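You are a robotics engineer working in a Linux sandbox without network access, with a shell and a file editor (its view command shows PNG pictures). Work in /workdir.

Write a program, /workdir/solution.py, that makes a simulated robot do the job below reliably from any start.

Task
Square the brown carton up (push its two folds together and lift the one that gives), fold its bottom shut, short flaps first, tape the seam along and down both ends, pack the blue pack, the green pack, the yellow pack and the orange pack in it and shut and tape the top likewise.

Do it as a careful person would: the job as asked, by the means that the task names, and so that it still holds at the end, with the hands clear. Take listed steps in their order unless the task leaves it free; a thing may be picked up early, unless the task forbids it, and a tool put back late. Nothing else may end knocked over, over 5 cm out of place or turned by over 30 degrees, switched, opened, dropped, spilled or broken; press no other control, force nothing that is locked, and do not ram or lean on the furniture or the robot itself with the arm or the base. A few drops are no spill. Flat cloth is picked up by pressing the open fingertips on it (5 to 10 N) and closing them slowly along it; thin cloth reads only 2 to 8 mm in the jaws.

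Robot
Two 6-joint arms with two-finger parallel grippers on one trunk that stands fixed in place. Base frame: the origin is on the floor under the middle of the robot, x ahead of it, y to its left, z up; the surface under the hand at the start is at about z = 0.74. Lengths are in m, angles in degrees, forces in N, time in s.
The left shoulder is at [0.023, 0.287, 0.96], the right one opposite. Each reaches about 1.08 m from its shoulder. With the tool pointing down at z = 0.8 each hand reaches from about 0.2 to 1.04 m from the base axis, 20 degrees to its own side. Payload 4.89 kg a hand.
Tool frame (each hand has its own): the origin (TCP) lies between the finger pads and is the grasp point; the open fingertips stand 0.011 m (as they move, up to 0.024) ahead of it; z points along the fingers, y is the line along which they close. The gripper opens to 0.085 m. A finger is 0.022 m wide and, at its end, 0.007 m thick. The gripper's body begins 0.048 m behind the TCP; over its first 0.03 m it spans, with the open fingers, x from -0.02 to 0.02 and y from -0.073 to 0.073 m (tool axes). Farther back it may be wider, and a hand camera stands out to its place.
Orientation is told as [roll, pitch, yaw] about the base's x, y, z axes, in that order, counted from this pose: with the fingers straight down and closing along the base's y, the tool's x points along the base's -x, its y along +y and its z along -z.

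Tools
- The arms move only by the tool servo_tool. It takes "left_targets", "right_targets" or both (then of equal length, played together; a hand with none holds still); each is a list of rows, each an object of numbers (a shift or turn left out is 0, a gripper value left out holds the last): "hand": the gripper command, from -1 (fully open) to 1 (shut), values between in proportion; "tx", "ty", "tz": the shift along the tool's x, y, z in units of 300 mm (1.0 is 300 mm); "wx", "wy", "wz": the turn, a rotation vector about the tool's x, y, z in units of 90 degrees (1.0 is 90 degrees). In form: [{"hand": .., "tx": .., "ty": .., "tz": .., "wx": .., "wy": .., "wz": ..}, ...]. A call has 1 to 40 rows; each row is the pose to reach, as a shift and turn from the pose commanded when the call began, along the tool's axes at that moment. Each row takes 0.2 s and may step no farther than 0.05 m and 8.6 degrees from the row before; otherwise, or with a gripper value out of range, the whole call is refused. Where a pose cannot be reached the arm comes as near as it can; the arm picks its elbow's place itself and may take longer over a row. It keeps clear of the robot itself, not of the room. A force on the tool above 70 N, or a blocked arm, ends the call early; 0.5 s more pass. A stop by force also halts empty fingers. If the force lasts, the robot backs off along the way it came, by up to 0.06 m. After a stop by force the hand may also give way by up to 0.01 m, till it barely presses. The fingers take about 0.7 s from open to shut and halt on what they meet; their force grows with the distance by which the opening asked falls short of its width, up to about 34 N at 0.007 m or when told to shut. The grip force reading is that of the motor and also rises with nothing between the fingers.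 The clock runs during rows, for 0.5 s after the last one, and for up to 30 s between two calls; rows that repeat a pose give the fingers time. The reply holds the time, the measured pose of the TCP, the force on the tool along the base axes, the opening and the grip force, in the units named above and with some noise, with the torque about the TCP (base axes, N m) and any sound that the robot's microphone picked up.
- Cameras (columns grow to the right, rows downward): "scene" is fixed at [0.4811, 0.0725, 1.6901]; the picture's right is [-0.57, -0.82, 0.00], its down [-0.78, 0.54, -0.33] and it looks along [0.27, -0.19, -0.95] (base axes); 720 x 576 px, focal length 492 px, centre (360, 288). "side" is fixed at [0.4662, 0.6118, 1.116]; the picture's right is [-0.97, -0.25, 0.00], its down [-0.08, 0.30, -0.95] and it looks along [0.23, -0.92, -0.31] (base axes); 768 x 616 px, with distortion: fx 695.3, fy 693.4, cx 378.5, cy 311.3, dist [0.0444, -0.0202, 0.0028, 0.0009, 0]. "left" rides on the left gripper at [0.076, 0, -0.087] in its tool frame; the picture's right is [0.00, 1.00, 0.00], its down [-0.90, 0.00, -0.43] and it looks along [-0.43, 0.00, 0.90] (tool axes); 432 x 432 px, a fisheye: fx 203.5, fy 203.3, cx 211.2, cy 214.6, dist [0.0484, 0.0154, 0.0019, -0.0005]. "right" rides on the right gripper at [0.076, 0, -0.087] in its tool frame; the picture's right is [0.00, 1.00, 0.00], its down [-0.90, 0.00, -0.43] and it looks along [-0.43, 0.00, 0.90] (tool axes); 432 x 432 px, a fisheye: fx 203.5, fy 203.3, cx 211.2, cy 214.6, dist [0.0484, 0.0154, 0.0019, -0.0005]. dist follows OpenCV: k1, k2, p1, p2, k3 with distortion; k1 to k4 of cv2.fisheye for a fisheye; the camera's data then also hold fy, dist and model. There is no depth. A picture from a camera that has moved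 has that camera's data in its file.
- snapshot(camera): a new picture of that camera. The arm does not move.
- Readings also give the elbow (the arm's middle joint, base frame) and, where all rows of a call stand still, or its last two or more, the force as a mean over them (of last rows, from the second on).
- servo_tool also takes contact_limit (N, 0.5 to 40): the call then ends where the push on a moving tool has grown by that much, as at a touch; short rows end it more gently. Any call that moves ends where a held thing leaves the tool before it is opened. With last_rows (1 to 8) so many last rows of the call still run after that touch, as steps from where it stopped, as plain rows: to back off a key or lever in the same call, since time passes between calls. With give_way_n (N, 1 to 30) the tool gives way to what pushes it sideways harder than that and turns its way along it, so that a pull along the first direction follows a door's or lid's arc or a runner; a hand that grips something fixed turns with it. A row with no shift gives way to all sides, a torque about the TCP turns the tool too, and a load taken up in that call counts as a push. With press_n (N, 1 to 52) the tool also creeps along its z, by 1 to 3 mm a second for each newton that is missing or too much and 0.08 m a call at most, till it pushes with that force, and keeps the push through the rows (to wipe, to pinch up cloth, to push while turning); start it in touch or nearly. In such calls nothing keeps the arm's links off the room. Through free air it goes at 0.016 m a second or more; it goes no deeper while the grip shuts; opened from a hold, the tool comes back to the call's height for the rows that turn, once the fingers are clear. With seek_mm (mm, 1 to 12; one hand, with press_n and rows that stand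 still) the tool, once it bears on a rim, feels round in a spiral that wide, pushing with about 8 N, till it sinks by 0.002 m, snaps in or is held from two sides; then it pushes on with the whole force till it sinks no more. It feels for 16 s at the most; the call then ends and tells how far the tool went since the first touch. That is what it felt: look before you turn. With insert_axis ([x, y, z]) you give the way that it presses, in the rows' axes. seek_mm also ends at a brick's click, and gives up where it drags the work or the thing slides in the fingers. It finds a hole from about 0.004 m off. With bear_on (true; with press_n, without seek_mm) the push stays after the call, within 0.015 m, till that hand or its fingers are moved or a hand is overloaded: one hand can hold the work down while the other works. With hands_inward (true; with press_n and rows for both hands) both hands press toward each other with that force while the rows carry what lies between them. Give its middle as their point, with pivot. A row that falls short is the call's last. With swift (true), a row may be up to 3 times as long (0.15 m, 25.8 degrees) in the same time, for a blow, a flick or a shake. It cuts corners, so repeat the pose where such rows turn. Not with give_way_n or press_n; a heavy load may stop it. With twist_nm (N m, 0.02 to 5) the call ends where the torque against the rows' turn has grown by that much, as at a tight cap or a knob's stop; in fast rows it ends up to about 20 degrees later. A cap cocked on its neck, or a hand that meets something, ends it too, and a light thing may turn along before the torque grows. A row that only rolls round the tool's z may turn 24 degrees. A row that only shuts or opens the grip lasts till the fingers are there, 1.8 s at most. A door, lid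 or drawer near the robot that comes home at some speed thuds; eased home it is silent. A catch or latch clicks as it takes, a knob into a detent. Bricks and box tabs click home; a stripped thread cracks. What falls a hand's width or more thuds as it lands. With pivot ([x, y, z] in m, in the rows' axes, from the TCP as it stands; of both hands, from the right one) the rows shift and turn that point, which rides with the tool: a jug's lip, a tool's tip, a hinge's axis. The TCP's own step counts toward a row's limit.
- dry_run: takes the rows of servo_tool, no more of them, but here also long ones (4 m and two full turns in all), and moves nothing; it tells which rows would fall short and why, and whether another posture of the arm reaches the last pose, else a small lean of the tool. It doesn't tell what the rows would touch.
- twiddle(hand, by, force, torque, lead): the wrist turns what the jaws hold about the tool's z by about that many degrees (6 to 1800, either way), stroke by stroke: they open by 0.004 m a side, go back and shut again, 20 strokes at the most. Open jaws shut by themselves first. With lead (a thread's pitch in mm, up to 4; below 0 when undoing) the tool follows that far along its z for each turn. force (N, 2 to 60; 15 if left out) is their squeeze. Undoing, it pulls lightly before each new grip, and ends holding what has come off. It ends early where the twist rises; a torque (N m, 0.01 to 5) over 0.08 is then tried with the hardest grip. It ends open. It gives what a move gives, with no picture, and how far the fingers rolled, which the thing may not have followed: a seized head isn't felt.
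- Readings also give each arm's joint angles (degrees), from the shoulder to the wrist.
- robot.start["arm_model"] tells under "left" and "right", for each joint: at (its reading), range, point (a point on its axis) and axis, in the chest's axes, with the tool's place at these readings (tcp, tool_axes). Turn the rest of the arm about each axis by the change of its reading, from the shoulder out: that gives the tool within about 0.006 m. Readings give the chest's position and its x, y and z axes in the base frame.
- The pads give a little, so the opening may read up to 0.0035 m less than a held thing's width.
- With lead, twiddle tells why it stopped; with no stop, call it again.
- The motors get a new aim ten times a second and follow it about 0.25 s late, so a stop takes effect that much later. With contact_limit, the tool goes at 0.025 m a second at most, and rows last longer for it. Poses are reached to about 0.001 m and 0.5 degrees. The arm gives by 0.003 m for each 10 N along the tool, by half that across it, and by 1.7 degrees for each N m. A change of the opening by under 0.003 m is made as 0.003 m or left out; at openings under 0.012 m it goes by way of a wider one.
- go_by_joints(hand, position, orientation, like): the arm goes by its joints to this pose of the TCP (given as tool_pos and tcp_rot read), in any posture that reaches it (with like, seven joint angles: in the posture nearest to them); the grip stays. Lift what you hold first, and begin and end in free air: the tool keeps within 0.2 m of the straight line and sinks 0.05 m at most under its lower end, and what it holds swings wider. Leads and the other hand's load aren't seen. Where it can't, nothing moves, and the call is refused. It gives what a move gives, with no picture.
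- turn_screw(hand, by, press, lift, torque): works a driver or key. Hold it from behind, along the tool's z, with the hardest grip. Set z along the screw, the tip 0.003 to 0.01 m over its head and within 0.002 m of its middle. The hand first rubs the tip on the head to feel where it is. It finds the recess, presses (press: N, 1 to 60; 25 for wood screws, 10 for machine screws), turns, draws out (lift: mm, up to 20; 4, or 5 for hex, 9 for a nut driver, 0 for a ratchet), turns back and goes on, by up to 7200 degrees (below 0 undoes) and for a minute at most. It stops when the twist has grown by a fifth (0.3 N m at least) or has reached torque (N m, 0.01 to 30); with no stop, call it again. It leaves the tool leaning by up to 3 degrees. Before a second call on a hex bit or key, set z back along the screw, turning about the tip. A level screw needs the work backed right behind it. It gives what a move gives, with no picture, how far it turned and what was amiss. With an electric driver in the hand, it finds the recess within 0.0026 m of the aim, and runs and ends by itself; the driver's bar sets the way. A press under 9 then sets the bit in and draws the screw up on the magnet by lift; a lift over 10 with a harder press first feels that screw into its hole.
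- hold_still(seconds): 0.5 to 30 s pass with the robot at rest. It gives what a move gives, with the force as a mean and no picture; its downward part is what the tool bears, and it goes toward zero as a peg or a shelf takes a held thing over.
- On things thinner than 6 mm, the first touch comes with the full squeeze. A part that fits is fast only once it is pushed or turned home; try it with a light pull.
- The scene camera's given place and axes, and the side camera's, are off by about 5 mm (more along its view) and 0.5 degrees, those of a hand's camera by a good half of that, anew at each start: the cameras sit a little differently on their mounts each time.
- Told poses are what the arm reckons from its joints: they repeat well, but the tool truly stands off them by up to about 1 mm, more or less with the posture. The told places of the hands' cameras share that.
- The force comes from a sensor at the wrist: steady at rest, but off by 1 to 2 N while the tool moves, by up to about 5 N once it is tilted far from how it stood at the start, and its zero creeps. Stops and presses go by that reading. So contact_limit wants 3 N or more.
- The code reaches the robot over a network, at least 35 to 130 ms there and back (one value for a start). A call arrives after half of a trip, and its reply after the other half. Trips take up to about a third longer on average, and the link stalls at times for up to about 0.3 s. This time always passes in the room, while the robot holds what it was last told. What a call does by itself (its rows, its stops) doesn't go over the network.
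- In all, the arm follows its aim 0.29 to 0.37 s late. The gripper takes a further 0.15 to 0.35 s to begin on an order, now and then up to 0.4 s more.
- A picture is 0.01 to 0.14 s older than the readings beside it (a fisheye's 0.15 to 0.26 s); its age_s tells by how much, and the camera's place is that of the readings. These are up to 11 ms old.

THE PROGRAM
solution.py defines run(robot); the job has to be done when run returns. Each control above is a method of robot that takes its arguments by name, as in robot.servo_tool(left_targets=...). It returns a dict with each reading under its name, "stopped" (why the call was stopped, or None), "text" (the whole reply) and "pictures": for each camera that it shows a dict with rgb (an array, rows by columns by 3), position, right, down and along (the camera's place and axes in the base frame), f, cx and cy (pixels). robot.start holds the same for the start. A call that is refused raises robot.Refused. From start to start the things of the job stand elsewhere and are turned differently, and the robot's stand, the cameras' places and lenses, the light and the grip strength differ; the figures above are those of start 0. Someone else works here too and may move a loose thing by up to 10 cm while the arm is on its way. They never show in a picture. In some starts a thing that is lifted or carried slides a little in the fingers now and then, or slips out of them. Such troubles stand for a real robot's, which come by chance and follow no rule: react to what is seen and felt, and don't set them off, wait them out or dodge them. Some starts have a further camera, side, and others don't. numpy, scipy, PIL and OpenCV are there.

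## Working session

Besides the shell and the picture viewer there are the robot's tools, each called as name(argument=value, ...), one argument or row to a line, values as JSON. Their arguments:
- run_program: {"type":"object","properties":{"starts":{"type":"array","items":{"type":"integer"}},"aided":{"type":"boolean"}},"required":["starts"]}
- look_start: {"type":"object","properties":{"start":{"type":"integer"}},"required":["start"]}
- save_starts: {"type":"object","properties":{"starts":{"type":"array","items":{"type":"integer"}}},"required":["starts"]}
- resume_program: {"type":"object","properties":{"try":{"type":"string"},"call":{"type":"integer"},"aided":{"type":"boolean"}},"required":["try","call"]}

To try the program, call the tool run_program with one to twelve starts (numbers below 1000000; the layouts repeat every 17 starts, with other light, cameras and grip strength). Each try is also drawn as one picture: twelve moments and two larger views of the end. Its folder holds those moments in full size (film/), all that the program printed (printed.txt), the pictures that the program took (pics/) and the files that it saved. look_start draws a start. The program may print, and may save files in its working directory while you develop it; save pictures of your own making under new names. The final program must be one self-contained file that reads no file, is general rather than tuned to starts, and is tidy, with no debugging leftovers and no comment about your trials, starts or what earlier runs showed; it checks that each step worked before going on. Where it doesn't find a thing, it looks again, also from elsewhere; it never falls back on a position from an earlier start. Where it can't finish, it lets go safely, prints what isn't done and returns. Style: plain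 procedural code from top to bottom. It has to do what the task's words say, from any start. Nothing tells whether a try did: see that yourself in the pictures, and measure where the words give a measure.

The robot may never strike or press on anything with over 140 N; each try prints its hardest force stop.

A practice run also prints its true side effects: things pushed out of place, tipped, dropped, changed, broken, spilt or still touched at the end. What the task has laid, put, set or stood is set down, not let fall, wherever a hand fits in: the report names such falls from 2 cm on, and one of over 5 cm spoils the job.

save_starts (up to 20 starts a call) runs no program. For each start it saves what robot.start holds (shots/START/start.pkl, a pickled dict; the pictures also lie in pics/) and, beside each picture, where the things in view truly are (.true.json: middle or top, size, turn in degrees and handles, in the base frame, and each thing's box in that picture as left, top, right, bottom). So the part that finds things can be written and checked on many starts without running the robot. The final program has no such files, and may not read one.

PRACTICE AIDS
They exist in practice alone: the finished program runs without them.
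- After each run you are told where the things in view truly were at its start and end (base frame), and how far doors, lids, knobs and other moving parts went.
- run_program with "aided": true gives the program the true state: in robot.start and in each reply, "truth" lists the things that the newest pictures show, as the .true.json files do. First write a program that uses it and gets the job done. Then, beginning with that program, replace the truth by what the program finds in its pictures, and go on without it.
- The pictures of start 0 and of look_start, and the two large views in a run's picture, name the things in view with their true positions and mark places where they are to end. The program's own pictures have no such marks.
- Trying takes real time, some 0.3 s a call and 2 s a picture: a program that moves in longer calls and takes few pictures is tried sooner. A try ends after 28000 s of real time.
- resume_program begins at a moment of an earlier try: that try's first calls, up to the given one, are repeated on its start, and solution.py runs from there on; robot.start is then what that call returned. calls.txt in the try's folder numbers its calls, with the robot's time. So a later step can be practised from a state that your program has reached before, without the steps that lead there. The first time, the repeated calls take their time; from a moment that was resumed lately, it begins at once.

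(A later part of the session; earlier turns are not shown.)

```bash
cd /workdir && ls src dev && wc -l src/*.py && cat dev/bf.sh && cat src/1_base.py
```

```text
dev:
L.py
aid.py
aid2.py
aid3.py
all.sh
audit.py
b.sh
ba.sh
bf.sh
bv.sh
cam.py
card.png
col.py
data.py
e1.py
e10.py
e11.py
e12.py
e13.py
e14.py
e15.py
e16.py
e17.py
e2.py
e3.py
e4.py
e5.py
e6.py
e7.py
e8.py
e9.py
ends.py
fake.py
fake2.py
g.py
gun.png
k1.py
k2.py
k3.py
kin.py
lay.py
layouts.pkl
lib.py
m0.png
m1.png
m2.png
mont.py
moves.txt
mv.py
p.py
pic.py
res.py
res2.py
show.py
t.py
v.png
v1.py
v10.py
v2.py
v3.py
v4.py
v5.py
v6.py
v7.py
v8.py
v9.py
vis.py
w.py
x1.py

src:
1_base.py
2_look.py
3_see.py
4_carton.py
5_tape.py
6_packs.py
7_run.py
  374 src/1_base.py
  156 src/2_look.py
  270 src/3_see.py
  312 src/4_carton.py
  159 src/5_tape.py
  184 src/6_packs.py
   68 src/7_run.py
 1523 total
#!/bin/bash
# final build
cd /workdir; cat src/[1-7]_*.py > solution.py; python3 -m py_compile solution.py
"""Erects a carton, tapes its bottom, packs it and tapes its top, with two arms.

Lengths are in metres, angles in degrees, forces in newtons. A pose is a 4 x 4 matrix in the base frame.
"""
import cv2
import numpy as np
from scipy import ndimage, optimize
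from scipy.spatial.transform import Rotation

UP = np.array([0.0, 0.0, 1.0])
BENCH = 0.74
HANDS = ("left", "right")

# The carton. Its frame has the origin in the middle of the walls, x along the seam and z up.
BOARD = 0.0035
HALF_LENGTH, HALF_WIDTH, HALF_HEIGHT = 0.1068, 0.0768, 0.048  # to the middle of the board
SHORT_HINGE = 0.0435
FLAP = 0.076
FLAT_LENGTH, FLAT_THICKNESS = 0.36, 0.012
SLOT = -0.03  # where the upper flaps of the flat carton meet
TUBE_SLANT = 0.014  # how far the top of the opened carton springs back from over its middle
CENTRE_HEIGHT = {"flat": 0.0, "tube": 0.0785, "standing": 0.124, "bottom up": 0.124,
                 "on its side": 0.0785, "upright": 0.0515, "closed": 0.0515}
SEAM = np.array([[-0.1, 0, HALF_HEIGHT + BOARD / 2], [0.1, 0, HALF_HEIGHT + BOARD / 2]])
OPEN_CARTON = np.array([0.112, 0.082, 0.125])  # half sizes, with the flaps standing
WORK_HEADING = -45.0  # with the seam on this diagonal, the two arms keep clear of each other

# Length, width and height of the packs.
PACKS = {"blue": (0.072, 0.056, 0.034), "green": (0.066, 0.045, 0.030),
         "yellow": (0.060, 0.036, 0.026), "orange": (0.075, 0.040, 0.028)}
LABEL = 0.8  # the share of a pack's length and width that the label on its top takes

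# The tape gun. Its frame has x from the handle to the roller, y toward the roll and z up as it lies.
GUN_HEIGHT = 0.029
HUB, HUB_RADIUS, ROLL_RADIUS = np.array([0.035, 0.010, 0.0]), 0.036, 0.0525
ROLLER = np.array([0.142, -0.051, 0.0])
HANDLE_END, HANDLE_SIZE, HANDLE_ROUNDING = np.array([-0.1535, -0.016, 0.0]), np.array([0.1275, 0.0207, 0.032]), 0.0055
GUN_GRIP, GUN_LEAN = np.array([-0.062, -0.016, 0.0]), 45.0  # at this lean the handle's end rests on the gripper

# The hands.
OPEN, SHUT = 0.085, 0.0
FINGER_WIDTH, FINGER_THICKNESS = 0.022, 0.007
HAND_CAMERA, CAMERA_TILT = np.array([0.076, 0.0, -0.087]), 25.4
JOINTS = [0, 1, 3, 4, 5, 6]
MOST_ROWS = 40
PARKED = {"left": [0.40, 0.45, 1.10], "right": [0.40, -0.50, 1.10]}

# Balls (x, y, z, radius in the tool frame) that cover the camera, the knuckles, the plug and the wrist.
HAND_BALLS = np.array([[0.074, 0, -0.09, 0.025], [0, 0.048, -0.055, 0.022], [0, -0.048, -0.055, 0.022],
                       [-0.04, 0, -0.11, 0.022], [0, 0, -0.17, 0.045]])

# Tints: log(red / green) and log(green / blue), less those of the carton's board.
TINTS = [("grey", -0.22, -0.33), ("wood", -0.02, -0.03), ("tape", 0.2, 0.4), ("red", 0.66, -0.23),
         ("arm", -0.59, -0.48), ("blue", -0.42, -0.65), ("green", -0.62, 0.05), ("orange", 0.4, 0.24),
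         ("orange", 0.17, 0.02), ("yellow", -0.06, 0.52), ("yellow", -0.09, 0.22)]

# The middles of the twelve edges of a block that spans from -1 to 1.
BLOCK_EDGES = np.array([np.roll([0, a, b], axis) for axis in range(3) for a in (-1, 1) for b in (-1, 1)])

# The robot, its last reply, the hands' commanded poses and idle forces, sounds, and each camera's tint of the board.
link = {"robot": None, "reply": None, "aim": {}, "idle": {}, "heard": "", "board": {}}

# What is known of the things: the bench's front edge, how far left it is known to go, and where everything lies.
world = {"edge": 0.0, "left": 0.0, "carton": None, "state": "flat", "folds lifted": False, "short flaps in": False,
         "gun": None, "gun home": None, "packs": {}, "packed": {}, "held": None}


class Trouble(Exception):
    """A step has not worked."""


class Slip(Trouble):
    """What a hand held is no longer in it."""


# ---------------------------------------------------------------- geometry

def unit(v):
    v = np.asarray(v, float)
    return v / np.linalg.norm(v)


def toward(heading):
    return np.array([np.cos(np.radians(heading)), np.sin(np.radians(heading)), 0.0])


def blend(first, second, angle):
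    """The direction that leans from first toward second by the angle."""
    return first * np.cos(np.radians(angle)) + second * np.sin(np.radians(angle))


def turn(axis, angle):
    return Rotation.from_rotvec(unit(axis) * np.radians(angle)).as_matrix()


def pose(position, rotation):
    result = np.eye(4)
    result[:3, :3], result[:3, 3] = rotation, position
    return result


def level_pose(x, y, heading, height=0.0):
    return pose([x, y, BENCH + height], turn(UP, heading))


def heading_of(frame):
    return np.degrees(np.arctan2(frame[1, 0], frame[0, 0]))


def place(frame, points):
    """Points of the frame, in the base frame."""
    return np.asarray(points, float) @ frame[:3, :3].T + frame[:3, 3]


def shifted(frame, by):
    return pose(frame[:3, 3] + by, frame[:3, :3])


def gap_between(first, second):
    """Distance and angle from one pose to another."""
    angle = Rotation.from_matrix(first[:3, :3].T @ second[:3, :3]).magnitude()
    return np.linalg.norm(first[:3, 3] - second[:3, 3]), np.degrees(angle)


def between(first, second, share):
    swing = Rotation.from_matrix(first[:3, :3].T @ second[:3, :3]).as_rotvec()
    return pose(first[:3, 3] * (1 - share) + second[:3, 3] * share,
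                first[:3, :3] @ Rotation.from_rotvec(swing * share).as_matrix())


def clearance(block, half_sizes, balls):
    """The smallest gap between a block and some balls (x, y, z, radius)."""
    balls = np.reshape(balls, (-1, 4))
    beyond = abs(place(np.linalg.inv(block), balls[:, :3])) - half_sizes
    return (np.linalg.norm(np.maximum(beyond, 0), axis=1) - balls[:, 3]).min(initial=1.0)


def tool_axes(fingers, camera_side):
    z = unit(fingers)
    x = unit(camera_side - z * np.dot(camera_side, z))
    return np.column_stack([x, np.cross(z, x), z])


def tool_with(tool_point, at, axes):
    """The tool pose with these axes that has one of its own points at a given place."""
    return pose(at - axes @ np.asarray(tool_point, float), axes)


def fingertips(opening):
    """How far the fingertips stand ahead of the TCP."""
    return np.sqrt(0.055 ** 2 - (opening / 2 - 0.007) ** 2) - 0.031


def touching(point, normal, axes, opening, finger=0):
    """The tool pose that has one fingertip (finger = +1 or -1 along y) or both (0) on a plane."""
    half = FINGER_THICKNESS / 2 if finger else opening / 2 + FINGER_THICKNESS
    clear = FINGER_WIDTH / 2 * abs(normal @ axes[:, 0]) + half * abs(normal @ axes[:, 1])
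    tip = [0, finger * (opening + FINGER_THICKNESS) / 2, fingertips(opening)]
    return tool_with(tip, point + normal * clear, axes)


# ---------------------------------------------------------------- arms

def reading(hand, name):
    return np.asarray(link["reply"][f"{hand}_{name}"], float)


def tool_pose(hand):
    rotation = Rotation.from_euler("xyz", reading(hand, "tcp_rot"), degrees=True).as_matrix()
    return pose(reading(hand, "tool_pos"), rotation @ np.diag([-1.0, 1.0, -1.0]))


def arm_chain(hand, angles):
    """The tool pose at these joint angles, with each joint's axis and a point on it."""
    start = link["robot"].start
    model = start["arm_model"][hand]
    frame = pose(start["chest position"], np.transpose(start["chest axes"]))
    axes, points = [], []
    for joint, angle in zip(JOINTS, angles):
        axis, point = unit(model["axis"][joint]), np.array(model["point"][joint])
        axes.append(frame[:3, :3] @ axis)
        points.append(place(frame, point))
        rotation = turn(axis, angle - model["at"][joint])
        frame = frame @ pose(point - rotation @ point, rotation)
    tool = pose(model["tcp"], tool_axes(model["tool_axes"][2], model["tool_axes"][0]))
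    return frame @ tool, np.array(axes), np.array(points)


def shoulder(hand):
    start = link["robot"].start
    return np.add(start["chest position"], start["arm_model"][hand]["point"][0])


def arm_balls(hand, angles):
    """Balls that cover the lower half of the forearm and the wrist's first two joints."""
    _, _, elbow, first, second, _ = arm_chain(hand, angles)[2]
    return [[*point, 0.052] for point in (*np.linspace(elbow, first, 5)[2:], 1.4 * first - 0.4 * second, second)]


def posture(hand, target):
    """Joint angles for a tool pose, elbow up, or None if the arm would be near a limit or the bench."""
    offset = target[:3, 3] - shoulder(hand)
    angles = np.array([-np.degrees(np.arctan2(offset[1], offset[0])), 25.0, 85.0, 110.0, 90.0, 0.0])
    for _ in range(40):
        tool, axes, points = arm_chain(hand, angles)
        z = tool[:3, 2]
        error = np.r_[target[:3, 3] - tool[:3, 3], 0.3 * np.cross(z, target[:3, 2])]
        if np.linalg.norm(error) < 3e-4:
            break
        slope = np.hstack([np.cross(axes, tool[:3, 3] - points), 0.3 * (axes - np.outer(axes @ z, z))])[:5]
        step = np.degrees(np.linalg.solve(slope @ slope.T + 1e-5 * np.eye(5), slope @ error))
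        angles[:5] += step * min(1.0, 15 / abs(step).max())
        angles[2] = max(angles[2], 5.0)
    else:
        return None
    angles[5] = np.degrees(np.arctan2(np.cross(tool[:3, 0], target[:3, 0]) @ axes[5], tool[:3, 0] @ target[:3, 0]))
    if clearance(level_pose(world["edge"] + 1, 0, 0, -1), np.array([1, 9, 1]), arm_balls(hand, angles)) < 0:
        return None
    low, high = np.array(link["robot"].start["arm_model"][hand]["range"])[JOINTS].T
    return angles if np.all((angles > low + [4, 4, 14, 4, 4, 4]) & (angles < high - 4)) else None


def reaches(hand, *targets):
    """Whether the arm can go through these poses, one after the other."""
    before = None
    for target in targets:
        angles = posture(hand, target)
        if angles is None or (before is not None and abs(angles - before).max() > 120):
            return False
        before = angles
    return True


def least_lean(hand, path_for, leans):
    """The first of the leans with which the arm reaches a whole path."""
    return next((lean for lean in leans if reaches(hand, *path_for(lean))), leans[-1])


def grips(hand, width):
    return abs(reading(hand, "finger_gap") - width) < 0.008


def servo(**arguments):
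    try:
        link["reply"] = link["robot"].servo_tool(**arguments)
    except link["robot"].Refused as refusal:
        raise Trouble(f"a move was refused: {refusal}") from refusal
    link["heard"] += " ".join(line for line in link["reply"]["text"].splitlines() if line.startswith("heard"))
    held = world["held"]
    if held and not grips(held["hand"], held["width"]):
        world["held"] = None
        link["aim"].update({hand: tool_pose(hand) for hand in HANDS})
        raise Slip(f"the {held['name']} has slipped out of the fingers")
    return link["reply"]


def servo_row(start, target):
    step = np.linalg.inv(start) @ target
    values = np.r_[step[:3, 3] / 0.3, Rotation.from_matrix(step[:3, :3]).as_rotvec() / (np.pi / 2)]
    return dict(zip(("tx", "ty", "tz", "wx", "wy", "wz"), values.tolist()))


def subdivide(paths, step, swing):
    """Splits the legs of the hands' paths into rows of at most this length and angle."""
    rows = {hand: [] for hand in paths}
    here = {hand: link["aim"][hand] for hand in paths}
    for leg in range(max(len(path) for path in paths.values())):
        there = {hand: path[min(leg, len(path) - 1)] for hand, path in paths.items()}
        longest = np.max([gap_between(here[hand], there[hand]) for hand in paths], axis=0)
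        count = max(1, int(np.ceil(max(longest[0] / step, longest[1] / swing) - 1e-6)))
        for hand in paths:
            rows[hand] += [between(here[hand], there[hand], (k + 1) / count) for k in range(count)]
        here = there
    return rows


def move(step=0.04, swing=7.5, touch=None, **paths):
    """Moves each named hand through a pose or a list of poses. With touch (N), tells whether one ended the move."""
    paths = {hand: path if isinstance(path, list) else [path] for hand, path in paths.items()}
    options = {"contact_limit": touch} if touch else {}
    for _ in range(12):
        rows = subdivide(paths, step, swing)
        sent = {hand: rows[hand][:MOST_ROWS] for hand in rows}
        reply = servo(**{f"{hand}_targets": [servo_row(link["aim"][hand], row) for row in sent[hand]] for hand in sent},
                      **options)
        why = reply["stopped"] or ("a pose is out of reach" if "out of reach" in reply["text"] else "")
        link["aim"].update({hand: tool_pose(hand) for hand in HANDS} if why else {hand: sent[hand][-1] for hand in sent})
        done = MOST_ROWS
        if "as much as was asked" in why:
            return True
        if "left the tool" in why:  # open fingers have only come off the carton: go on from the nearest row
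            misses = np.sum([[gap_between(row, link["aim"][hand]) @ np.array([1, 0.003]) for row in sent[hand]]
                             for hand in sent], axis=0)
            done = int(np.argmin(misses))
        elif why:
            raise Trouble(why)
        paths = {hand: rows[hand][done:] for hand in rows if rows[hand][done:]}
        if not paths:
            return False
    raise Trouble("a move is stopped again and again")


def grip(**openings):
    servo(**{f"{hand}_targets": [{"hand": float(np.clip(1 - 2 * opening / OPEN, -1, 1))}] * 2
                          for hand, opening in openings.items()})


def raised(hand, target, height):
    """The pose lifted to this height, and drawn toward the shoulder as far as the arm needs."""
    target = shifted(target, UP * max(0.0, height - target[2, 3]))
    inward = unit((shoulder(hand) - target[:3, 3]) * [1, 1, 0])
    for distance in np.arange(0, 0.3, 0.015):
        if reaches(hand, shifted(target, inward * distance)):
            return shifted(target, inward * distance)
    return target


def travel(**targets):
    """Moves through free air by the joints, so that the wrist rolls the way round that its range allows."""
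    starts, ends = {}, {}
    for hand, target in targets.items():
        link["aim"][hand] = tool_pose(hand)
        starts[hand], ends[hand] = reading(hand, "joint angles")[JOINTS], posture(hand, target)
        if ends[hand] is None:
            raise Trouble("a pose is out of reach")
    legs = 1 + int(max(abs(ends[hand] - starts[hand]).max() for hand in targets) / 7)
    move(step=0.048, swing=8.4, **{
        hand: [arm_chain(hand, starts[hand] + (ends[hand] - starts[hand]) * k / legs)[0] for k in range(1, legs)]
        + [target] for hand, target in targets.items()})


def come_down(height, **targets):
    """Travels at this height to above the targets, and goes down to them."""
    travel(**{hand: raised(hand, target, height) for hand, target in targets.items()})
    move(step=0.03, **targets)


def rise(height, *hands):
    move(step=0.03, **{hand: [shifted(link["aim"][hand], UP * 0.01), raised(hand, link["aim"][hand], height)]
                       for hand in hands})


def park(*hands):
    targets = {hand: pose(PARKED[hand], tool_axes(-UP, toward(180))) for hand in hands}
    targets = {hand: target for hand, target in targets.items() if gap_between(tool_pose(hand), target)[0] > 0.01}
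    if targets:
        travel(**targets)


def tare(*hands):
    for hand in hands:
        link["idle"][hand] = reading(hand, "wrist_force")


def push_on(hand, direction):
    """How hard the hand is pushed in this direction, since it was tared."""
    return (reading(hand, "wrist_force") - link["idle"][hand]) @ direction


def bear(hand, force, normal=UP, give=0.0004, deepest=0.016):
    """Steps against a surface until the hand presses on it with this force; returns how far it went."""
    depth = 0.0
    for _ in range(10):
        missing = force - push_on(hand, normal)
        if abs(missing) < 0.12 * force or (missing > 0 and depth >= deepest):
            break
        step = np.clip(missing * give, -0.004, 0.004)
        depth += step
        move(**{hand: shifted(link["aim"][hand], -normal * step)})
    if push_on(hand, normal) < force / 2:
        raise Trouble(f"the {hand} hand finds nothing to press on")
    return depth
```

```bash
cd /workdir && cat src/2_look.py src/7_run.py
```

```text
# ---------------------------------------------------------------- cameras

def sample(picture, image, points):
    """The values of an image of this picture's size where the points appear; NaN outside it."""
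    axes = np.transpose([picture["right"], picture["down"], picture["along"]])
    x, y, z = ((np.reshape(points, (-1, 3)) - picture["position"]) @ axes).T
    off = np.hypot(x, y) + 1e-9
    if picture.get("model") == "fisheye":
        angle = np.arctan2(off, z)
        scale = angle * np.polyval([*picture["dist"][::-1], 1], angle ** 2) / off
    else:
        scale = 1 / np.maximum(z, 1e-3)
    pixels = [picture["cy"] + picture.get("fy", picture["f"]) * y * scale, picture["cx"] + picture["f"] * x * scale]
    return ndimage.map_coordinates(image, pixels, order=1, cval=np.nan).reshape(np.shape(points)[:-1])


def rays(picture, pixels):
    """The directions in which the camera sees these pixels (column, row)."""
    lens = np.array([[picture["f"], 0, picture["cx"]], [0, picture.get("fy", picture["f"]), picture["cy"]], [0, 0, 1]])
    pixels = np.reshape(pixels, (-1, 1, 2)).astype(float)
    if picture.get("model") == "fisheye":
        flat = cv2.fisheye.undistortPoints(pixels, lens, np.array(picture["dist"], float))
    else:
        flat = cv2.undistortPoints(pixels, lens, None)
    return flat[:, 0] @ np.array([picture["right"], picture["down"]]) + picture["along"]


def at_height(picture, pixels, height):
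    """The points at this height over the bench that appear at these pixels."""
    directions, eye = rays(picture, pixels), np.asarray(picture["position"])
    return eye + directions * (BENCH + height - eye[2]) / np.minimum(directions[:, 2:], -1e-3)


def grid(*ranges):
    return np.stack(np.meshgrid(*ranges, indexing="ij"), axis=-1)


def with_tints(picture, camera):
    """Adds each pixel's light, whiteness, warmth and nearest tint. A camera's first picture must show the bench."""
    logs = np.log(cv2.GaussianBlur(picture["rgb"].astype(np.float32), (0, 0), 0.6) + 4)
    tint, light = logs[..., :2] - logs[..., 1:], logs.max(axis=2)
    if camera not in link["board"]:
        points = grid(np.arange(0.62, 0.95, 0.01), np.arange(-0.52, 0.0, 0.01), [BENCH]).reshape(-1, 3)
        layers = [cv2.blur(layer, (5, 5)) for layer in (*cv2.split(tint), light)]
        seen = np.column_stack([sample(picture, layer, points) for layer in layers])
        lit = seen[seen[:, 2] > np.nanpercentile(seen[:, 2], 80) - 0.5, :2]
        warmest = lit[np.argsort(lit.sum(axis=1))][int(0.7 * len(lit)):int(0.9 * len(lit))]
        link["board"][camera] = np.median(warmest, axis=0)
    tint -= link["board"][camera]
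    nearest = np.argmin([np.linalg.norm(tint - np.float32(known), axis=2) for _, *known in TINTS], axis=0)
    dark = light < np.log(20)
    return {**picture, "light": light, "white": logs.min(axis=2), "warmth": np.where(dark, -0.3, tint.sum(axis=2)),
            "tint": np.where(dark, 0, nearest)}


def coloured(picture, *names):
    return np.float32([name in names for name, *_ in TINTS])[picture["tint"]]


def snapshot(camera):
    return with_tints(link["robot"].snapshot(camera=camera)["pictures"][camera], camera)


def look_at(hand, point, distance, aside=0.0):
    """A picture of a point by the hand's camera, from as nearly above it as the arm reaches."""
    outward = turn(UP, aside) @ unit((point - shoulder(hand)) * [1, 1, 0])
    for lean in range(0, 70, 10):
        target = tool_with(HAND_CAMERA + distance * np.array([-0.1, 0, 1]), point,
                           tool_axes(blend(-UP, outward, lean), -outward))
        if reaches(hand, target):
            break
    shift, angle = gap_between(link["aim"][hand], target)
    if shift > 0.03 or angle > 12:
        travel(**{hand: target})
    return snapshot(hand)


def search(what, hand, point, distance, find):
    """Looks at the point, then from elsewhere, till find gives a frame; then looks again from above that."""
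    for offset in ((0, 0, 0), (0, 0.12, 0.05), None, (0, -0.12, 0.05), (-0.12, 0, 0.05), (0.06, 0, 0.08)):
        if offset is None:
            park(hand)
        frame = find(snapshot("scene") if offset is None else look_at(hand, point + offset, distance))
        if frame is not None and (offset != (0, 0, 0) or np.linalg.norm((frame[:3, 3] - point)[:2]) > 0.05):
            closer = find(look_at(hand, frame[:3, 3], distance))
            frame = frame if closer is None else closer
        if frame is not None:
            return frame
    raise Trouble(f"the {what} is not to be seen")


# ---------------------------------------------------------------- outlines

def outline_scores(picture, layers, block, places, width, rate):
    """For each place (x, y, heading) of a block, the mean rating of the layers' steps across its outline.

    A block is a matrix whose columns lead from its middle to three of its faces, and the height of that middle.
    """
    eye = np.asarray(picture["position"])
    spans = Rotation.from_rotvec(np.radians(places[:, 2:]) * UP).as_matrix() @ block[0]
    centres = np.column_stack([places[:, :2], np.full(len(places), BENCH + block[1])])
    eye_in_block = np.linalg.solve(spans, (eye - centres)[..., None])[..., 0]
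    which, edge = np.nonzero((eye_in_block[:, None] * BLOCK_EDGES > 1).sum(axis=2) == 1)
    outward, halves = (np.einsum("nij,nj->ni", spans[which], part[edge]) for part in (BLOCK_EDGES, BLOCK_EDGES == 0))
    sight = centres[which] + outward - eye
    normals = np.cross(halves, sight / np.linalg.norm(sight, axis=1, keepdims=True))
    lengths = np.linalg.norm(normals, axis=1) + 1e-9
    normals *= (np.sign((normals * outward).sum(axis=1)) * width / lengths)[:, None]
    points = (eye + sight)[:, None] + halves[:, None] * np.linspace(-0.9, 0.9, 9 if len(places) > 3000 else 36)[:, None]
    inside, outside = points - normals[:, None], points + normals[:, None]
    steps = np.array([sample(picture, layer, inside) - sample(picture, layer, outside) for layer in layers])
    ratings = rate(np.nan_to_num(steps))
    return np.bincount(which, ratings * lengths, len(places)) / (np.bincount(which, lengths, len(places)) + 1e-9)


def mean_step(steps):
    return np.clip(steps, -1, 1).mean(axis=(0, 2))


def sharpness(steps):
    """Rates a step of either sign that runs along each third of an edge."""
    thirds = steps.reshape(*steps.shape[:2], 3, -1).mean(axis=3)
    return np.log1p(np.linalg.norm(thirds, axis=0) / 0.05).mean(axis=1)


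def fit_block(picture, layers, block, guess, reach, swing, widths, rate=mean_step):
    """Searches round the guess, coarse to fine, for the level pose in which a block's outline fits; with its score."""
    steps = np.array([1, 1, np.degrees(1 / np.linalg.norm(block[0][:2].sum(axis=1)))]) * widths[0]
    counts = np.ceil(np.array([reach, reach, swing]) / steps)
    places = [*guess[:2, 3], heading_of(guess)] + grid(*[np.arange(-n, n + 1) for n in counts]).reshape(-1, 3) * steps
    top = np.array([*guess[:2, 3], BENCH + block[1] + block[0][2, 2]])
    pixel = np.linalg.norm(top - picture["position"]) / picture["f"]
    for width in np.maximum(widths, 1.2 * pixel):
        blurred = [cv2.GaussianBlur(layer.astype(np.float32), (0, 0), 0.4 * width / pixel) for layer in layers]
        scores = outline_scores(picture, blurred, block, places, width, rate)
        scores -= 0.04 * np.linalg.norm(places[:, :2] - guess[:2, 3], axis=1) / reach
        best = places[np.argsort(-scores)[:20]]
        steps /= 2
        places = (best[:, None] + grid(*[(-1, 0, 1)] * 3).reshape(-1, 3) * steps).reshape(-1, 3)
        places = np.unique(places.round(6), axis=0)
    return scores.max(), level_pose(*best[0], block[1])


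def patches(mask, least):
    """The convex outlines (pixels) of the mask's patches with at least this many pixels."""
    mask = cv2.morphologyEx(mask.astype(np.uint8), cv2.MORPH_CLOSE, np.ones((3, 3), np.uint8))
    hulls = [cv2.convexHull(line) for line in cv2.findContours(mask, cv2.RETR_EXTERNAL, cv2.CHAIN_APPROX_NONE)[0]]
    return [hull for hull in hulls if cv2.contourArea(hull) >= least]


def centre_and_area(picture, hull, height):
    moments = cv2.moments(at_height(picture, hull, height)[:, None, :2].astype(np.float32) * 1000)
    area = max(moments["m00"], 1e-9)
    return np.array([moments["m10"] / area / 1000, moments["m01"] / area / 1000, BENCH + height]), area / 1e6


# ---------------------------------------------------------------- the job

def withdraw(hand):
    """Backs a hand away from whatever it touches, and up."""
    here = link["aim"][hand] = tool_pose(hand)
    if here[2, 3] < 1.05:
        move(step=0.015, **{hand: shifted(here, UP * 0.01 - here[:3, 2] * 0.025)})
        move(step=0.02, **{hand: raised(hand, link["aim"][hand], 1.05)})


def let_go():
    """Puts back what a hand still holds, and parks both hands."""
    withdraw("left")
    if world["held"] and "handle" in world["held"]:
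        park("left")
        move(step=0.01, right=shifted(tool_pose("right"), UP * 0.12))
        put_gun_back()
    withdraw("right")
    if world["held"]:
        set_down(world["held"]["from"], 0.09)
    park(*HANDS)


def attempt(title, step, *arguments):
    """Does a step, again after letting go if it has not worked; tells whether it is done."""
    for tries in range(6):
        try:
            if tries:
                let_go()
            step(*arguments)
            return True
        except Trouble as trouble:
            print(f"Trying to {title}: {trouble}.")
    return False


def shut_and_tape(before, after):
    """Folds the upper flaps and tapes them; before and after are the carton's states."""
    fold_flaps(see_carton(after) if world["short flaps in"] else set_for_work(before))
    box = see_carton(after)
    take_gun()
    lay_strip(box)
    rise(box[2, 3] + 0.16, "left")
    park("left")
    attempt("put the tape gun back", return_gun)
    check_tape(see_carton(after))
    world["short flaps in"] = False


def run(robot):
    link.update(robot=robot, reply=robot.start)
    steps = [("draw the hands back", let_go),
             ("find the things on the bench", survey),
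             ("square the carton up", square_up),
             ("stand it bottom up", roll_over, "tube", "standing"),
             ("shut and tape its bottom", shut_and_tape, "standing", "bottom up"),
             ("lay it on its side", roll_over, "bottom up", "on its side"),
             ("stand it upright", roll_over, "on its side", "upright"),
             ("set it ready for packing", set_for_work, "upright"),
             *[(f"pack the {name} pack", pack_one, name) for name in PACKS],
             ("shut and tape its top", shut_and_tape, "upright", "closed"),
             ("put the tape gun back", return_gun)]
    while steps and attempt(*steps[0]):
        steps.pop(0)
    undone = [title for title, *_ in steps]
    if not attempt("take the hands clear", let_go):
        undone.append("take the hands clear")
    print(f"Not done: {'; '.join(undone)}." if undone else "The carton is packed, shut and taped.")
```

```bash
cd /workdir && cat src/3_see.py src/6_packs.py
```

```text
# ---------------------------------------------------------------- finding the carton

def find_edge(picture):
    """The x of the bench's front edge, where the wood begins; or None."""
    xs = np.arange(0.35, 0.85, 0.002)
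    warmth = sample(picture, picture["warmth"], grid(xs, np.arange(-0.8, 0.1, 0.01), [BENCH]))
    rises = ((warmth[6:] > -0.28) & (warmth[:-6] <= -0.28)).mean(axis=(1, 2))
    return xs[3:-3][rises > 0.8 * rises.max()].max() - 0.004 if rises.max() > 0.2 else None


def carton_block(state):
    """The block that the carton fills in this state; of an open carton, only the rim."""
    length, width, tall = HALF_LENGTH, HALF_WIDTH + BOARD / 2, HALF_HEIGHT + FLAP
    if state in ("standing", "upright"):
        return np.diag([length - 0.001, width, 0.0001]), CENTRE_HEIGHT[state] + tall
    half = {"flat": (FLAT_LENGTH / 2 - 0.001, tall, FLAT_THICKNESS / 2), "tube": (length, tall, width),
            "bottom up": (length, width, tall - FLAP / 2), "on its side": (length, tall - FLAP / 2, width),
            "closed": (length, width, HALF_HEIGHT + BOARD)}[state]
    spans = np.diag(half)
    spans[0, 2] = TUBE_SLANT * (state == "tube")
    return spans, half[2]


def find_carton(picture, state, guess, reach, swing):
    """The score and the frame of the carton: its board is a little warmer than the wood, and its inside is dark."""
    block, middle = carton_block(state), pose([0, -FLAP / 2 * (state == "on its side"), 0], np.eye(3))
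    if state in ("standing", "upright"):
        layer = -picture["light"] / 0.4
    else:
        layer = np.clip((picture["warmth"] + 0.09) / 0.07, 0, 1)
    score, rough = fit_block(picture, [layer], block, guess @ middle, reach, swing, [0.014, 0.012, 0.012, 0.012])
    frame = fit_block(picture, [3 * picture["warmth"], picture["light"]], block, rough, 0.006, 1.5,
                      [0.003] * 3, sharpness)[1]
    frame[2, 3] = BENCH + CENTRE_HEIGHT[state]
    return score, frame @ np.linalg.inv(middle)


def slots_shown(picture, flat):
    """How much shows of the two dark slots between the flat carton's upper flaps."""
    vs = np.linspace(HALF_HEIGHT + 0.01, HALF_HEIGHT + FLAP - 0.01, 10)
    points = grid(SLOT + np.linspace(-0.016, 0.016, 33), np.r_[-vs, vs], [FLAT_THICKNESS])
    light = sample(picture, picture["light"], place(flat, points))
    return np.mean(np.median(light, axis=0) - light[6:-6].min(axis=0) > 0.2)


def tape_shown(picture, box, start, end):
    """How much of the line between two points of the carton is taped."""
    points = np.linspace(start, end, 20)[:, None] + np.outer([-0.05, 0.05, -0.01, 0.01], [0, 1, 0])
    warmth = sample(picture, picture["warmth"], place(box, points))
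    return np.mean(warmth[:, 2:].min(axis=1) - warmth[:, :2].max(axis=1) > 0.2)


def see_carton(*states, reach=0.11, swing=30):
    """The carton's frame. Notes in which of the states it is; the first is the one expected."""
    def find(picture):
        fits = []
        for state in states:
            score, frame = find_carton(picture, state, world["carton"], reach, swing)
            if score < 0.35 or (state == "flat" and not world["folds lifted"] and slots_shown(picture, frame) < 0.6):
                continue
            if state == "bottom up":
                score += 0.5 * tape_shown(picture, frame, *SEAM) - 0.25
            fits.append((score + 0.05 * (state == states[0]), state, frame))
        if not fits:
            return None
        _, world["state"], world["carton"] = max(fits, key=lambda fit: fit[0])
        return world["carton"]

    middle = np.array([*world["carton"][:2, 3], BENCH + max(CENTRE_HEIGHT[state] for state in states)])
    return search("carton", "right", middle, 0.38, find)


def check_tape(box):
    """Looks from each end for the tape down that end and along the seam."""
    for hand, end in (("right", SEAM[1]), ("left", SEAM[0])):
        picture = look_at(hand, place(box, [2.4 * end[0], 0, 0]), 0.3, aside=50)
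        corner = np.array([np.sign(end[0]) * (HALF_LENGTH + BOARD / 2), 0, HALF_HEIGHT])
        lines = (end * [0, 0, 1], end), (corner - UP * 0.008, corner - UP * 0.03)
        park(hand)
        if min(tape_shown(picture, box, *line) for line in lines) < 0.7:
            raise Trouble("the tape is not along the seam and down both ends")


# ---------------------------------------------------------------- finding the tape gun

def find_gun(picture):
    """The gun's frame from its red hub, ringed by tape, and its red handle; or None."""
    hulls = patches(coloured(picture, "red"), 60)
    arm = HANDLE_END + [HANDLE_SIZE[0] / 2, 0, 0] - HUB
    for hull in hulls:
        hub, area = centre_and_area(picture, hull, 2 * GUN_HEIGHT)
        ring = hub + np.array([toward(angle) for angle in range(0, 360, 10)]) * (HUB_RADIUS + ROLL_RADIUS) / 2
        taped = np.mean(sample(picture, coloured(picture, "tape", "orange"), ring) > 0.5)
        if not 0.7 < area / (np.pi * HUB_RADIUS ** 2) < 1.25 or taped < 0.6:
            continue
        for other in hulls:
            handle, area = centre_and_area(picture, other, GUN_HEIGHT + 0.005)
            offset = (handle - hub)[:2]
            if abs(np.linalg.norm(offset) - np.linalg.norm(arm)) < 0.015 and 0.8 < area / HANDLE_SIZE[:2].prod() < 2.2:
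                heading = np.degrees(np.arctan2(offset[1], offset[0]) - np.arctan2(arm[1], arm[0]))
                return level_pose(*hub[:2], heading, GUN_HEIGHT) @ pose(-HUB, np.eye(3))
    return None


def find_tipped_gun(picture):
    """A frame at the hub of a gun that stands on its edge, from its handle and the tape in line with that; or None."""
    for hull in patches(coloured(picture, "red"), 60):
        outline = at_height(picture, hull, GUN_HEIGHT)[:, :2].astype(np.float32)
        middle, sides, angle = cv2.minAreaRect(outline)
        if not (0.1 < max(sides) < 0.17 and 0.02 < min(sides) < 0.06):
            continue
        for heading in angle + 90 * (sides[1] > sides[0]) + np.array([0, 180]):
            hub = level_pose(*middle, heading, ROLL_RADIUS) @ pose([0.12, 0, 0], turn([1, 0, 0], 90))
            top = place(hub, grid(np.linspace(-0.02, 0.02, 5), [0.04], np.linspace(-0.015, 0.015, 5)))
            if np.mean(sample(picture, coloured(picture, "tape", "orange"), top) > 0.5) > 0.5:
                return hub
    return None


def see_gun():
    def find(picture):
        frame = find_gun(picture)
        return find_tipped_gun(picture) if frame is None and world["gun home"] is not None else frame

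    world["gun"] = search("tape gun", "right", world["gun"][:3, 3], 0.3, find)
    return world["gun"]


def roll_shown(tipped, side):
    """How much of the roll and the hub of a gun on its edge shows from one side; the side plate hides them."""
    picture = look_at("right", place(tipped, [-0.15, 0, side * 0.18]), 0.3)
    face = place(tipped, grid(np.linspace(-0.03, 0.03, 13), np.linspace(-0.035, 0.02, 12), [side * GUN_HEIGHT]))
    return np.mean(sample(picture, picture["warmth"], face) > 0.2)


def gun_hold():
    """The pose of the tool in the gun's frame, as the handle is taken."""
    return tool_with([0, 0, 0.004], GUN_GRIP, tool_axes(blend(-UP, toward(0), GUN_LEAN), toward(180)))


def see_handle():
    """How the end of the held handle, close before the camera, is off its place: x, y, z (mm) and tilt."""
    picture, mount = snapshot("right"), gun_hold()[:3, :3]
    along = blend(mount[:, 2], -mount[:, 0], CAMERA_TILT)
    picture.update(right=mount[:, 1], down=np.cross(along, mount[:, 1]), along=along)
    hulls = patches(coloured(picture, "red"), 3000)
    if not hulls:
        raise Trouble("the tape gun's handle is not in the hand")
    outline = cv2.polylines(np.zeros(picture["light"].shape, np.uint8), [max(hulls, key=cv2.contourArea)], True, 1)
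    pixels = np.argwhere(outline[2:-2, 2:-2])[::5, ::-1] + 2
    sights = place(gun_hold(), HAND_CAMERA) + rays(picture, pixels)[:, None] * np.arange(0.01, 0.09, 0.0005)[:, None]

    def misses(off):
        handle = pose(HANDLE_END + off[:3] / 1000, turn([0, 1, 0], off[3]))
        from_middle = place(np.linalg.inv(handle), sights) - HANDLE_SIZE * [0.5, 0, 0]
        beyond = abs(from_middle) - HANDLE_SIZE / 2 + HANDLE_ROUNDING
        gaps = np.linalg.norm(np.maximum(beyond, 0), axis=2) + np.minimum(beyond.max(axis=2), 0) - HANDLE_ROUNDING
        return gaps.min(axis=1) * 1000

    return optimize.least_squares(misses, np.zeros(4), loss="soft_l1", f_scale=0.2).x


def see_gun_hold():
    """The pose of the tool in the held gun's frame, and whether the gun has only swung between the pads."""
    along, _, across, tilt = see_handle() - world["held"]["handle"] * [0, 1, 1, 1]
    swing = np.degrees(np.arctan2(across, 1000 * (GUN_GRIP[0] - HANDLE_END[0]) - along))
    firm = -4 < swing < 5.5 and abs(tilt - swing) < 7
    end, axes = HANDLE_END + np.array([along, 0, across]) / 1000, turn([0, 1, 0], swing if firm else tilt)
    return np.linalg.inv(tool_with(HANDLE_END, end, axes)) @ gun_hold(), firm


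# ---------------------------------------------------------------- finding the packs

def in_work_area(point):
    """Whether a point is on the free front part of the bench, which is narrower behind the tape gun."""
    return 0 < point[0] - world["edge"] < (0.48 if point[1] > world["gun"][1, 3] + 0.2 else 0.3)


def in_carton(point):
    return clearance(world["carton"], np.array([HALF_LENGTH, HALF_WIDTH, 1]), [*point, 0]) == 0


def pile_at(point):
    """The height over the bench at which a pack comes to rest here."""
    if world["state"] != "upright" or not in_carton(point):
        return 0.0
    return max([2 * BOARD] + [frame[2, 3] + size[2] / 2 - BENCH for frame, size in world["packed"].values()
                              if clearance(frame, np.array([size[0] / 2, size[1] / 2, 1]), [*point, 0.025]) < 0])


def filled(picture, hull):
    return cv2.fillConvexPoly(np.zeros(picture["light"].shape, np.float32), hull, 1)


def labels(picture, name):
    """The outlines of the white patches that have more of this pack's colour round them than of any other's."""
    grey = cv2.morphologyEx(coloured(picture, "grey").astype(np.uint8), cv2.MORPH_OPEN, np.ones((3, 3), np.uint8))
    count, parts, stats, _ = cv2.connectedComponentsWithStats(grey, connectivity=4)
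    colours = {other: coloured(picture, other) for other in PACKS}
    for part in [part for part in range(1, count) if stats[part, cv2.CC_STAT_AREA] > 60]:
        white = picture["white"] * (parts == part)
        hull = cv2.convexHull(np.argwhere(white > white.max() - 0.25)[:, ::-1])
        inside = filled(picture, hull)
        ring = cv2.dilate(inside, np.ones((9, 9), np.uint8)) > inside
        counts = {other: colour[ring].sum() for other, colour in colours.items()}
        if counts[name] == max(counts.values()) > 0.06 * ring.sum() and grey[inside > 0].mean() > 0.85:
            yield hull


def find_pack(picture, name):
    """The score, the frame and the size of a pack as it lies: by its label if that is up, else by its colour."""
    length, width, height = PACKS[name]
    colour = coloured(picture, name)
    shapes = [(hull, PACKS[name], [LABEL * length, LABEL * width, 0.0001]) for hull in labels(picture, name)]
    for hull in patches(colour, 60):
        if colour[filled(picture, hull) > 0].mean() > 0.8:
            shapes += [(hull, size, size) for size in (PACKS[name], (length, height, width), (width, height, length))]
    fits = [(0.0, None, None)]
    for hull, size, shown in shapes:
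        floor = pile_at(centre_and_area(picture, hull, size[2])[0])
        block = np.diag(shown) / 2, floor + size[2] - shown[2] / 2
        centre, area = centre_and_area(picture, hull, block[1])
        from_above = unit(picture["position"] - centre)[2] > 0.6
        if from_above and in_work_area(centre) and 0.6 < area / (shown[0] * shown[1]) < 3.5:
            score, frame = fit_block(picture, [filled(picture, hull)], block, level_pose(*centre[:2], 0), 0.01, 90,
                                     [0.005] + [0.004] * 4)
            frame[2, 3] = BENCH + floor + size[2] / 2
            fits.append((score, frame, size))
    return max(fits, key=lambda fit: fit[0])


def note_packs(picture, wanted):
    """Notes the packs that the picture shows well and that are not packed yet. Returns the wanted one's frame."""
    found = None
    for name in [name for name in PACKS if name not in world["packed"]]:
        score, frame, size = find_pack(picture, name)
        if score > (0.7 if name == wanted else 0.8):
            world["packs"][name] = frame, size
            found = frame if name == wanted else found
    return found


def see_pack(name):
    """The frame and the size of a pack, on the bench or in the carton."""
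    point = world["packs"][name][0][:3, 3] if name in world["packs"] else np.array([world["edge"] + 0.17, 0.06, BENCH])
    hand = "left" if point[1] > -0.15 else "right"
    search(f"{name} pack", hand, point, 0.36, lambda picture: note_packs(picture, name))
    park(hand)
    return world["packs"][name]


def survey():
    """Finds the bench's edge, the flat carton, the tape gun and the packs."""
    for y in (-0.33, -0.45, -0.2):
        edge = find_edge(look_at("right", np.array([0.74, y, BENCH]), 0.42))
        if edge is not None:
            break
    else:
        raise Trouble("the bench's edge is not to be seen")
    world.update(edge=edge, carton=level_pose(edge + 0.17, -0.27, -90))
    flat = see_carton("flat", reach=0.2, swing=60)
    world["gun"] = level_pose(edge + 0.2, flat[1, 3] - 0.3, 0, GUN_HEIGHT)
    see_gun()
    park("right")
    for name in PACKS:
        if name not in world["packs"]:
            see_pack(name)
    world["left"] = max(frame[1, 3] for frame, _ in world["packs"].values()) + 0.02


# ---------------------------------------------------------------- packing

def pack_hold(size, side, lean):
    """The pose of the tool in a pack's frame: across its width, the camera to one end and the wrist leaning there."""
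    camera_side = side * toward(0)
    return pose([0, 0, 0.028 - size[2] / 2], tool_axes(blend(-UP, -camera_side, lean), camera_side))


def arm_clearance(hand, name, grasp):
    """The smallest gap between an arm at this pose and the carton, the other packs and the bench; -1 out of reach."""
    balls = np.column_stack([place(grasp, HAND_BALLS[:, :3]), HAND_BALLS[:, 3]])
    blocks = [(frame, np.array(size) / 2) for other, (frame, size) in world["packs"].items() if other != name]
    blocks += [(world["carton"], OPEN_CARTON), (level_pose(0, 0, 0), np.array([9, 9, 0]))]
    angles = posture(hand, grasp)
    if angles is None:
        return -1.0
    return min(clearance(block, half, np.vstack([balls, arm_balls(hand, angles)])) for block, half in blocks)


def place_in_carton(size, side):
    """The frame of a pack on the lower of two piles, turned so that the hand's camera is toward the middle."""
    end = min((-1, 1), key=lambda end: round(pile_at(place(world["carton"], [end * 0.048, 0, 0])), 3))
    point = place(world["carton"], [end * 0.048, 0, 0])
    return level_pose(*point[:2], heading_of(world["carton"]) + 90 + 90 * end * side, pile_at(point) + size[2] / 2)


def workable(hand, name, grasp):
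    """Whether the hand can get to this pose on the bench, and away from it, past the carton."""
    hover = shifted(grasp, UP * 0.09)
    if arm_clearance(hand, name, grasp) < 0.004 or arm_clearance(hand, name, hover) < 0.004:
        return False
    way = [[*point, 0.05] for point in np.linspace(hover[:3, 3], raised(hand, hover, 0.99)[:3, 3], 5)]
    return clearance(world["carton"], OPEN_CARTON, way) > 0


def direct_way(name, frame, size):
    """The hand and the side of a hold with which the pack goes straight into the carton, if any does."""
    ways = []
    for hand, side in [(hand, side) for hand in HANDS for side in (1, -1)]:
        hold = pack_hold(size, side, 12)
        grasp, inside = frame @ hold, place_in_carton(size, side) @ hold
        if workable(hand, name, grasp) and reaches(hand, inside, shifted(inside, UP * 0.2)):
            ways.append((min(arm_clearance(hand, name, grasp), 0.02), posture(hand, grasp)[2], hand, side))
    return (*max(ways)[2:], 12, None) if ways else None


def free_for_pack(name, point, room):
    """Whether a pack at this point is well on the bench, this far from the other things."""
    return (point[0] > world["edge"] + 0.05 and point[1] < world["left"]
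            and clearance(pose(point, np.eye(3)), np.zeros(3), pack_balls(but=name) + gun_balls()) > room
            and clearance(world["carton"], OPEN_CARTON, [*point, 0]) > room)


def relay_way(name, frame, size):
    """A hand, a hold and a free place on the bench from which the pack can go on into the carton."""
    spots = grid(world["edge"] + np.arange(0.06, 0.22, 0.05), np.arange(-0.45, 0.25, 0.03), [frame[2, 3]])
    spots = sorted((spot for spot in spots.reshape(-1, 3) if free_for_pack(name, spot, 0.075)),
                   key=lambda spot: np.linalg.norm(spot - frame[:3, 3]) + 2 * np.linalg.norm(spot - shoulder("right")))
    for hand, side, lean in [(hand, side, lean) for lean in (12, -10, 25, -25, 38, -38)
                             for hand in HANDS for side in (1, -1)]:
        hold = pack_hold(size, side, lean)
        if not workable(hand, name, frame @ hold):
            continue
        for spot in [spot for spot in spots if hand == "right" or spot[1] > world["carton"][1, 3]]:
            for goal in [pose(spot, turn(UP, heading_of(frame) + swing)) for swing in (0, 30, -30, 60, -60, 90, -90)]:
                if workable(hand, name, goal @ hold) and direct_way(name, goal, size):
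                    return hand, side, lean, goal
    return None


def slide_way(name, frame, size):
    """A hand, its pose with a fingertip on the pack, and a slide that brings the pack to a better place."""
    centre = frame[:3, 3]

    def merit(slide):
        """Rates a slide: clear of the other things, ending away from the carton and within the left arm's reach."""
        way = [[*(centre + slide * share), size[0] / 2] for share in (0.4, 0.7, 1.0)]
        others = min(clearance(shifted(frame, slide * share), np.array(size) / 2, pack_balls(but=name))
                     for share in (0.5, 1.0))
        return (2 * min(clearance(world["carton"], OPEN_CARTON, way), 0.0) + 2 * min(others, 0.0)
                + min(clearance(world["carton"], OPEN_CARTON, way[-1]), 0.06)
                - 0.5 * max(0.9, np.linalg.norm(centre + slide - shoulder("left")))
                - (not free_for_pack(name, centre + slide, 0.03)))

    slide = max((toward(heading) * length for heading in range(0, 360, 15) for length in (0.05, 0.08, 0.11)), key=merit)
    top = centre + UP * size[2] / 2
    touches = [(hand, touching(top, UP, tool_axes(toward(heading) * lean - UP, -toward(heading)), SHUT))
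               for lean in (0.3, 0.6, 0.9, 1.4) for hand in HANDS for heading in range(-120, 121, 30)]

    def room(touch):
        hand, on = touch
        path = shifted(on, UP * 0.02 - on[:3, 2] * 0.15), on, shifted(on, slide)
        return min(0.015, *[arm_clearance(hand, name, stop) for stop in path])

    return *max(touches, key=room), slide


def slide_pack(name, frame, size):
    """Slides a pack that neither hand can take, under a fingertip."""
    hand, on, slide = slide_way(name, frame, size)
    back = UP * 0.02 - on[:3, 2] * 0.15
    grip(**{hand: SHUT})
    come_down(0.99, **{hand: shifted(on, back)})
    move(step=0.015, **{hand: shifted(on, UP * 0.015)})
    tare(hand)
    move(step=0.004, **{hand: on})
    bear(hand, 5)
    move(step=0.008, **{hand: shifted(link["aim"][hand], slide)})
    move(step=0.02, **{hand: [shifted(on, slide + UP * 0.02), shifted(on, slide + back)]})
    world["packs"][name] = shifted(frame, slide), size
    rise(0.99, hand)
    park(hand)


def take_pack(name):
    """Picks a pack up. Returns the side of the hold and, if it cannot go straight in, a place to relay it to."""
    frame, size = world["packs"][name]
    for _ in range(5):
        way = direct_way(name, frame, size) or relay_way(name, frame, size)
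        if way is None:
            slide_pack(name, frame, size)
            see_carton("upright", reach=0.05, swing=15)
            park("right")
            frame, size = see_pack(name)
            continue
        hand, side, lean, relay = way
        hold = pack_hold(size, side, lean)
        grip(**{hand: size[1] + 0.02})
        come_down(1.0, **{hand: shifted(frame @ hold, UP * 0.09)})
        seen = note_packs(snapshot(hand), name)
        if seen is not None and world["packs"][name][1] == size:
            seen = min((seen, seen @ pose([0, 0, 0], turn(UP, 180))), key=lambda one: gap_between(frame, one)[1])
            shift, angle = gap_between(frame, seen)
            if shift < 0.02 and angle < 12:
                frame = seen
                break
        rise(1.0, hand)
        park(hand)
        frame, size = see_pack(name)
    else:
        raise Trouble(f"the {name} pack cannot be reached")
    move(step=0.02, **{hand: shifted(frame @ hold, UP * 0.04)})
    if move(step=0.005, touch=6, **{hand: frame @ hold}):
        raise Trouble(f"the fingers have come down on the {name} pack")
    grip(**{hand: SHUT})
    if not grips(hand, size[1]):
        raise Trouble(f"the {name} pack is not between the fingers")
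    world["packs"][name] = frame, size
    world["held"] = {"name": f"{name} pack", "hand": hand, "width": size[1], "pack": name, "hold": hold, "from": frame}
    move(step=0.015, **{hand: shifted(frame @ hold, UP * 0.08)})
    rise(0.99, hand)
    return side, relay


def set_down(goal, clear):
    """Lowers the held pack, upright over the last stretch (clear), onto what lies under the goal, and lets go."""
    name, hand, hold = (world["held"][key] for key in ("pack", "hand", "hold"))
    size = world["packs"][name][1]
    travel(**{hand: raised(hand, goal @ hold, 0.99)})
    world["packs"][name] = goal, size
    move(step=0.02, **{hand: [shifted(goal @ hold, UP * above) for above in (clear, 0.03)]})
    move(step=0.004, touch=3, **{hand: shifted(goal @ hold, -UP * 0.015)})
    world["held"] = None
    grip(**{hand: size[1] + 0.012})
    move(step=0.02, **{hand: shifted(goal @ hold, UP * clear)})
    rise(0.99, hand)
    park(hand)


def pack_one(name):
    """Moves a pack till it is seen in the carton."""
    park(*HANDS)
    for _ in range(4):
        if in_carton(see_pack(name)[0][:3, 3]):
            world["packed"][name] = world["packs"].pop(name)
            return
        side, relay = take_pack(name)
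        if relay is None:
            set_down(place_in_carton(world["packs"][name][1], side), 0.19)
        else:
            set_down(relay, 0.09)
    raise Trouble(f"the {name} pack is not in the carton")
```

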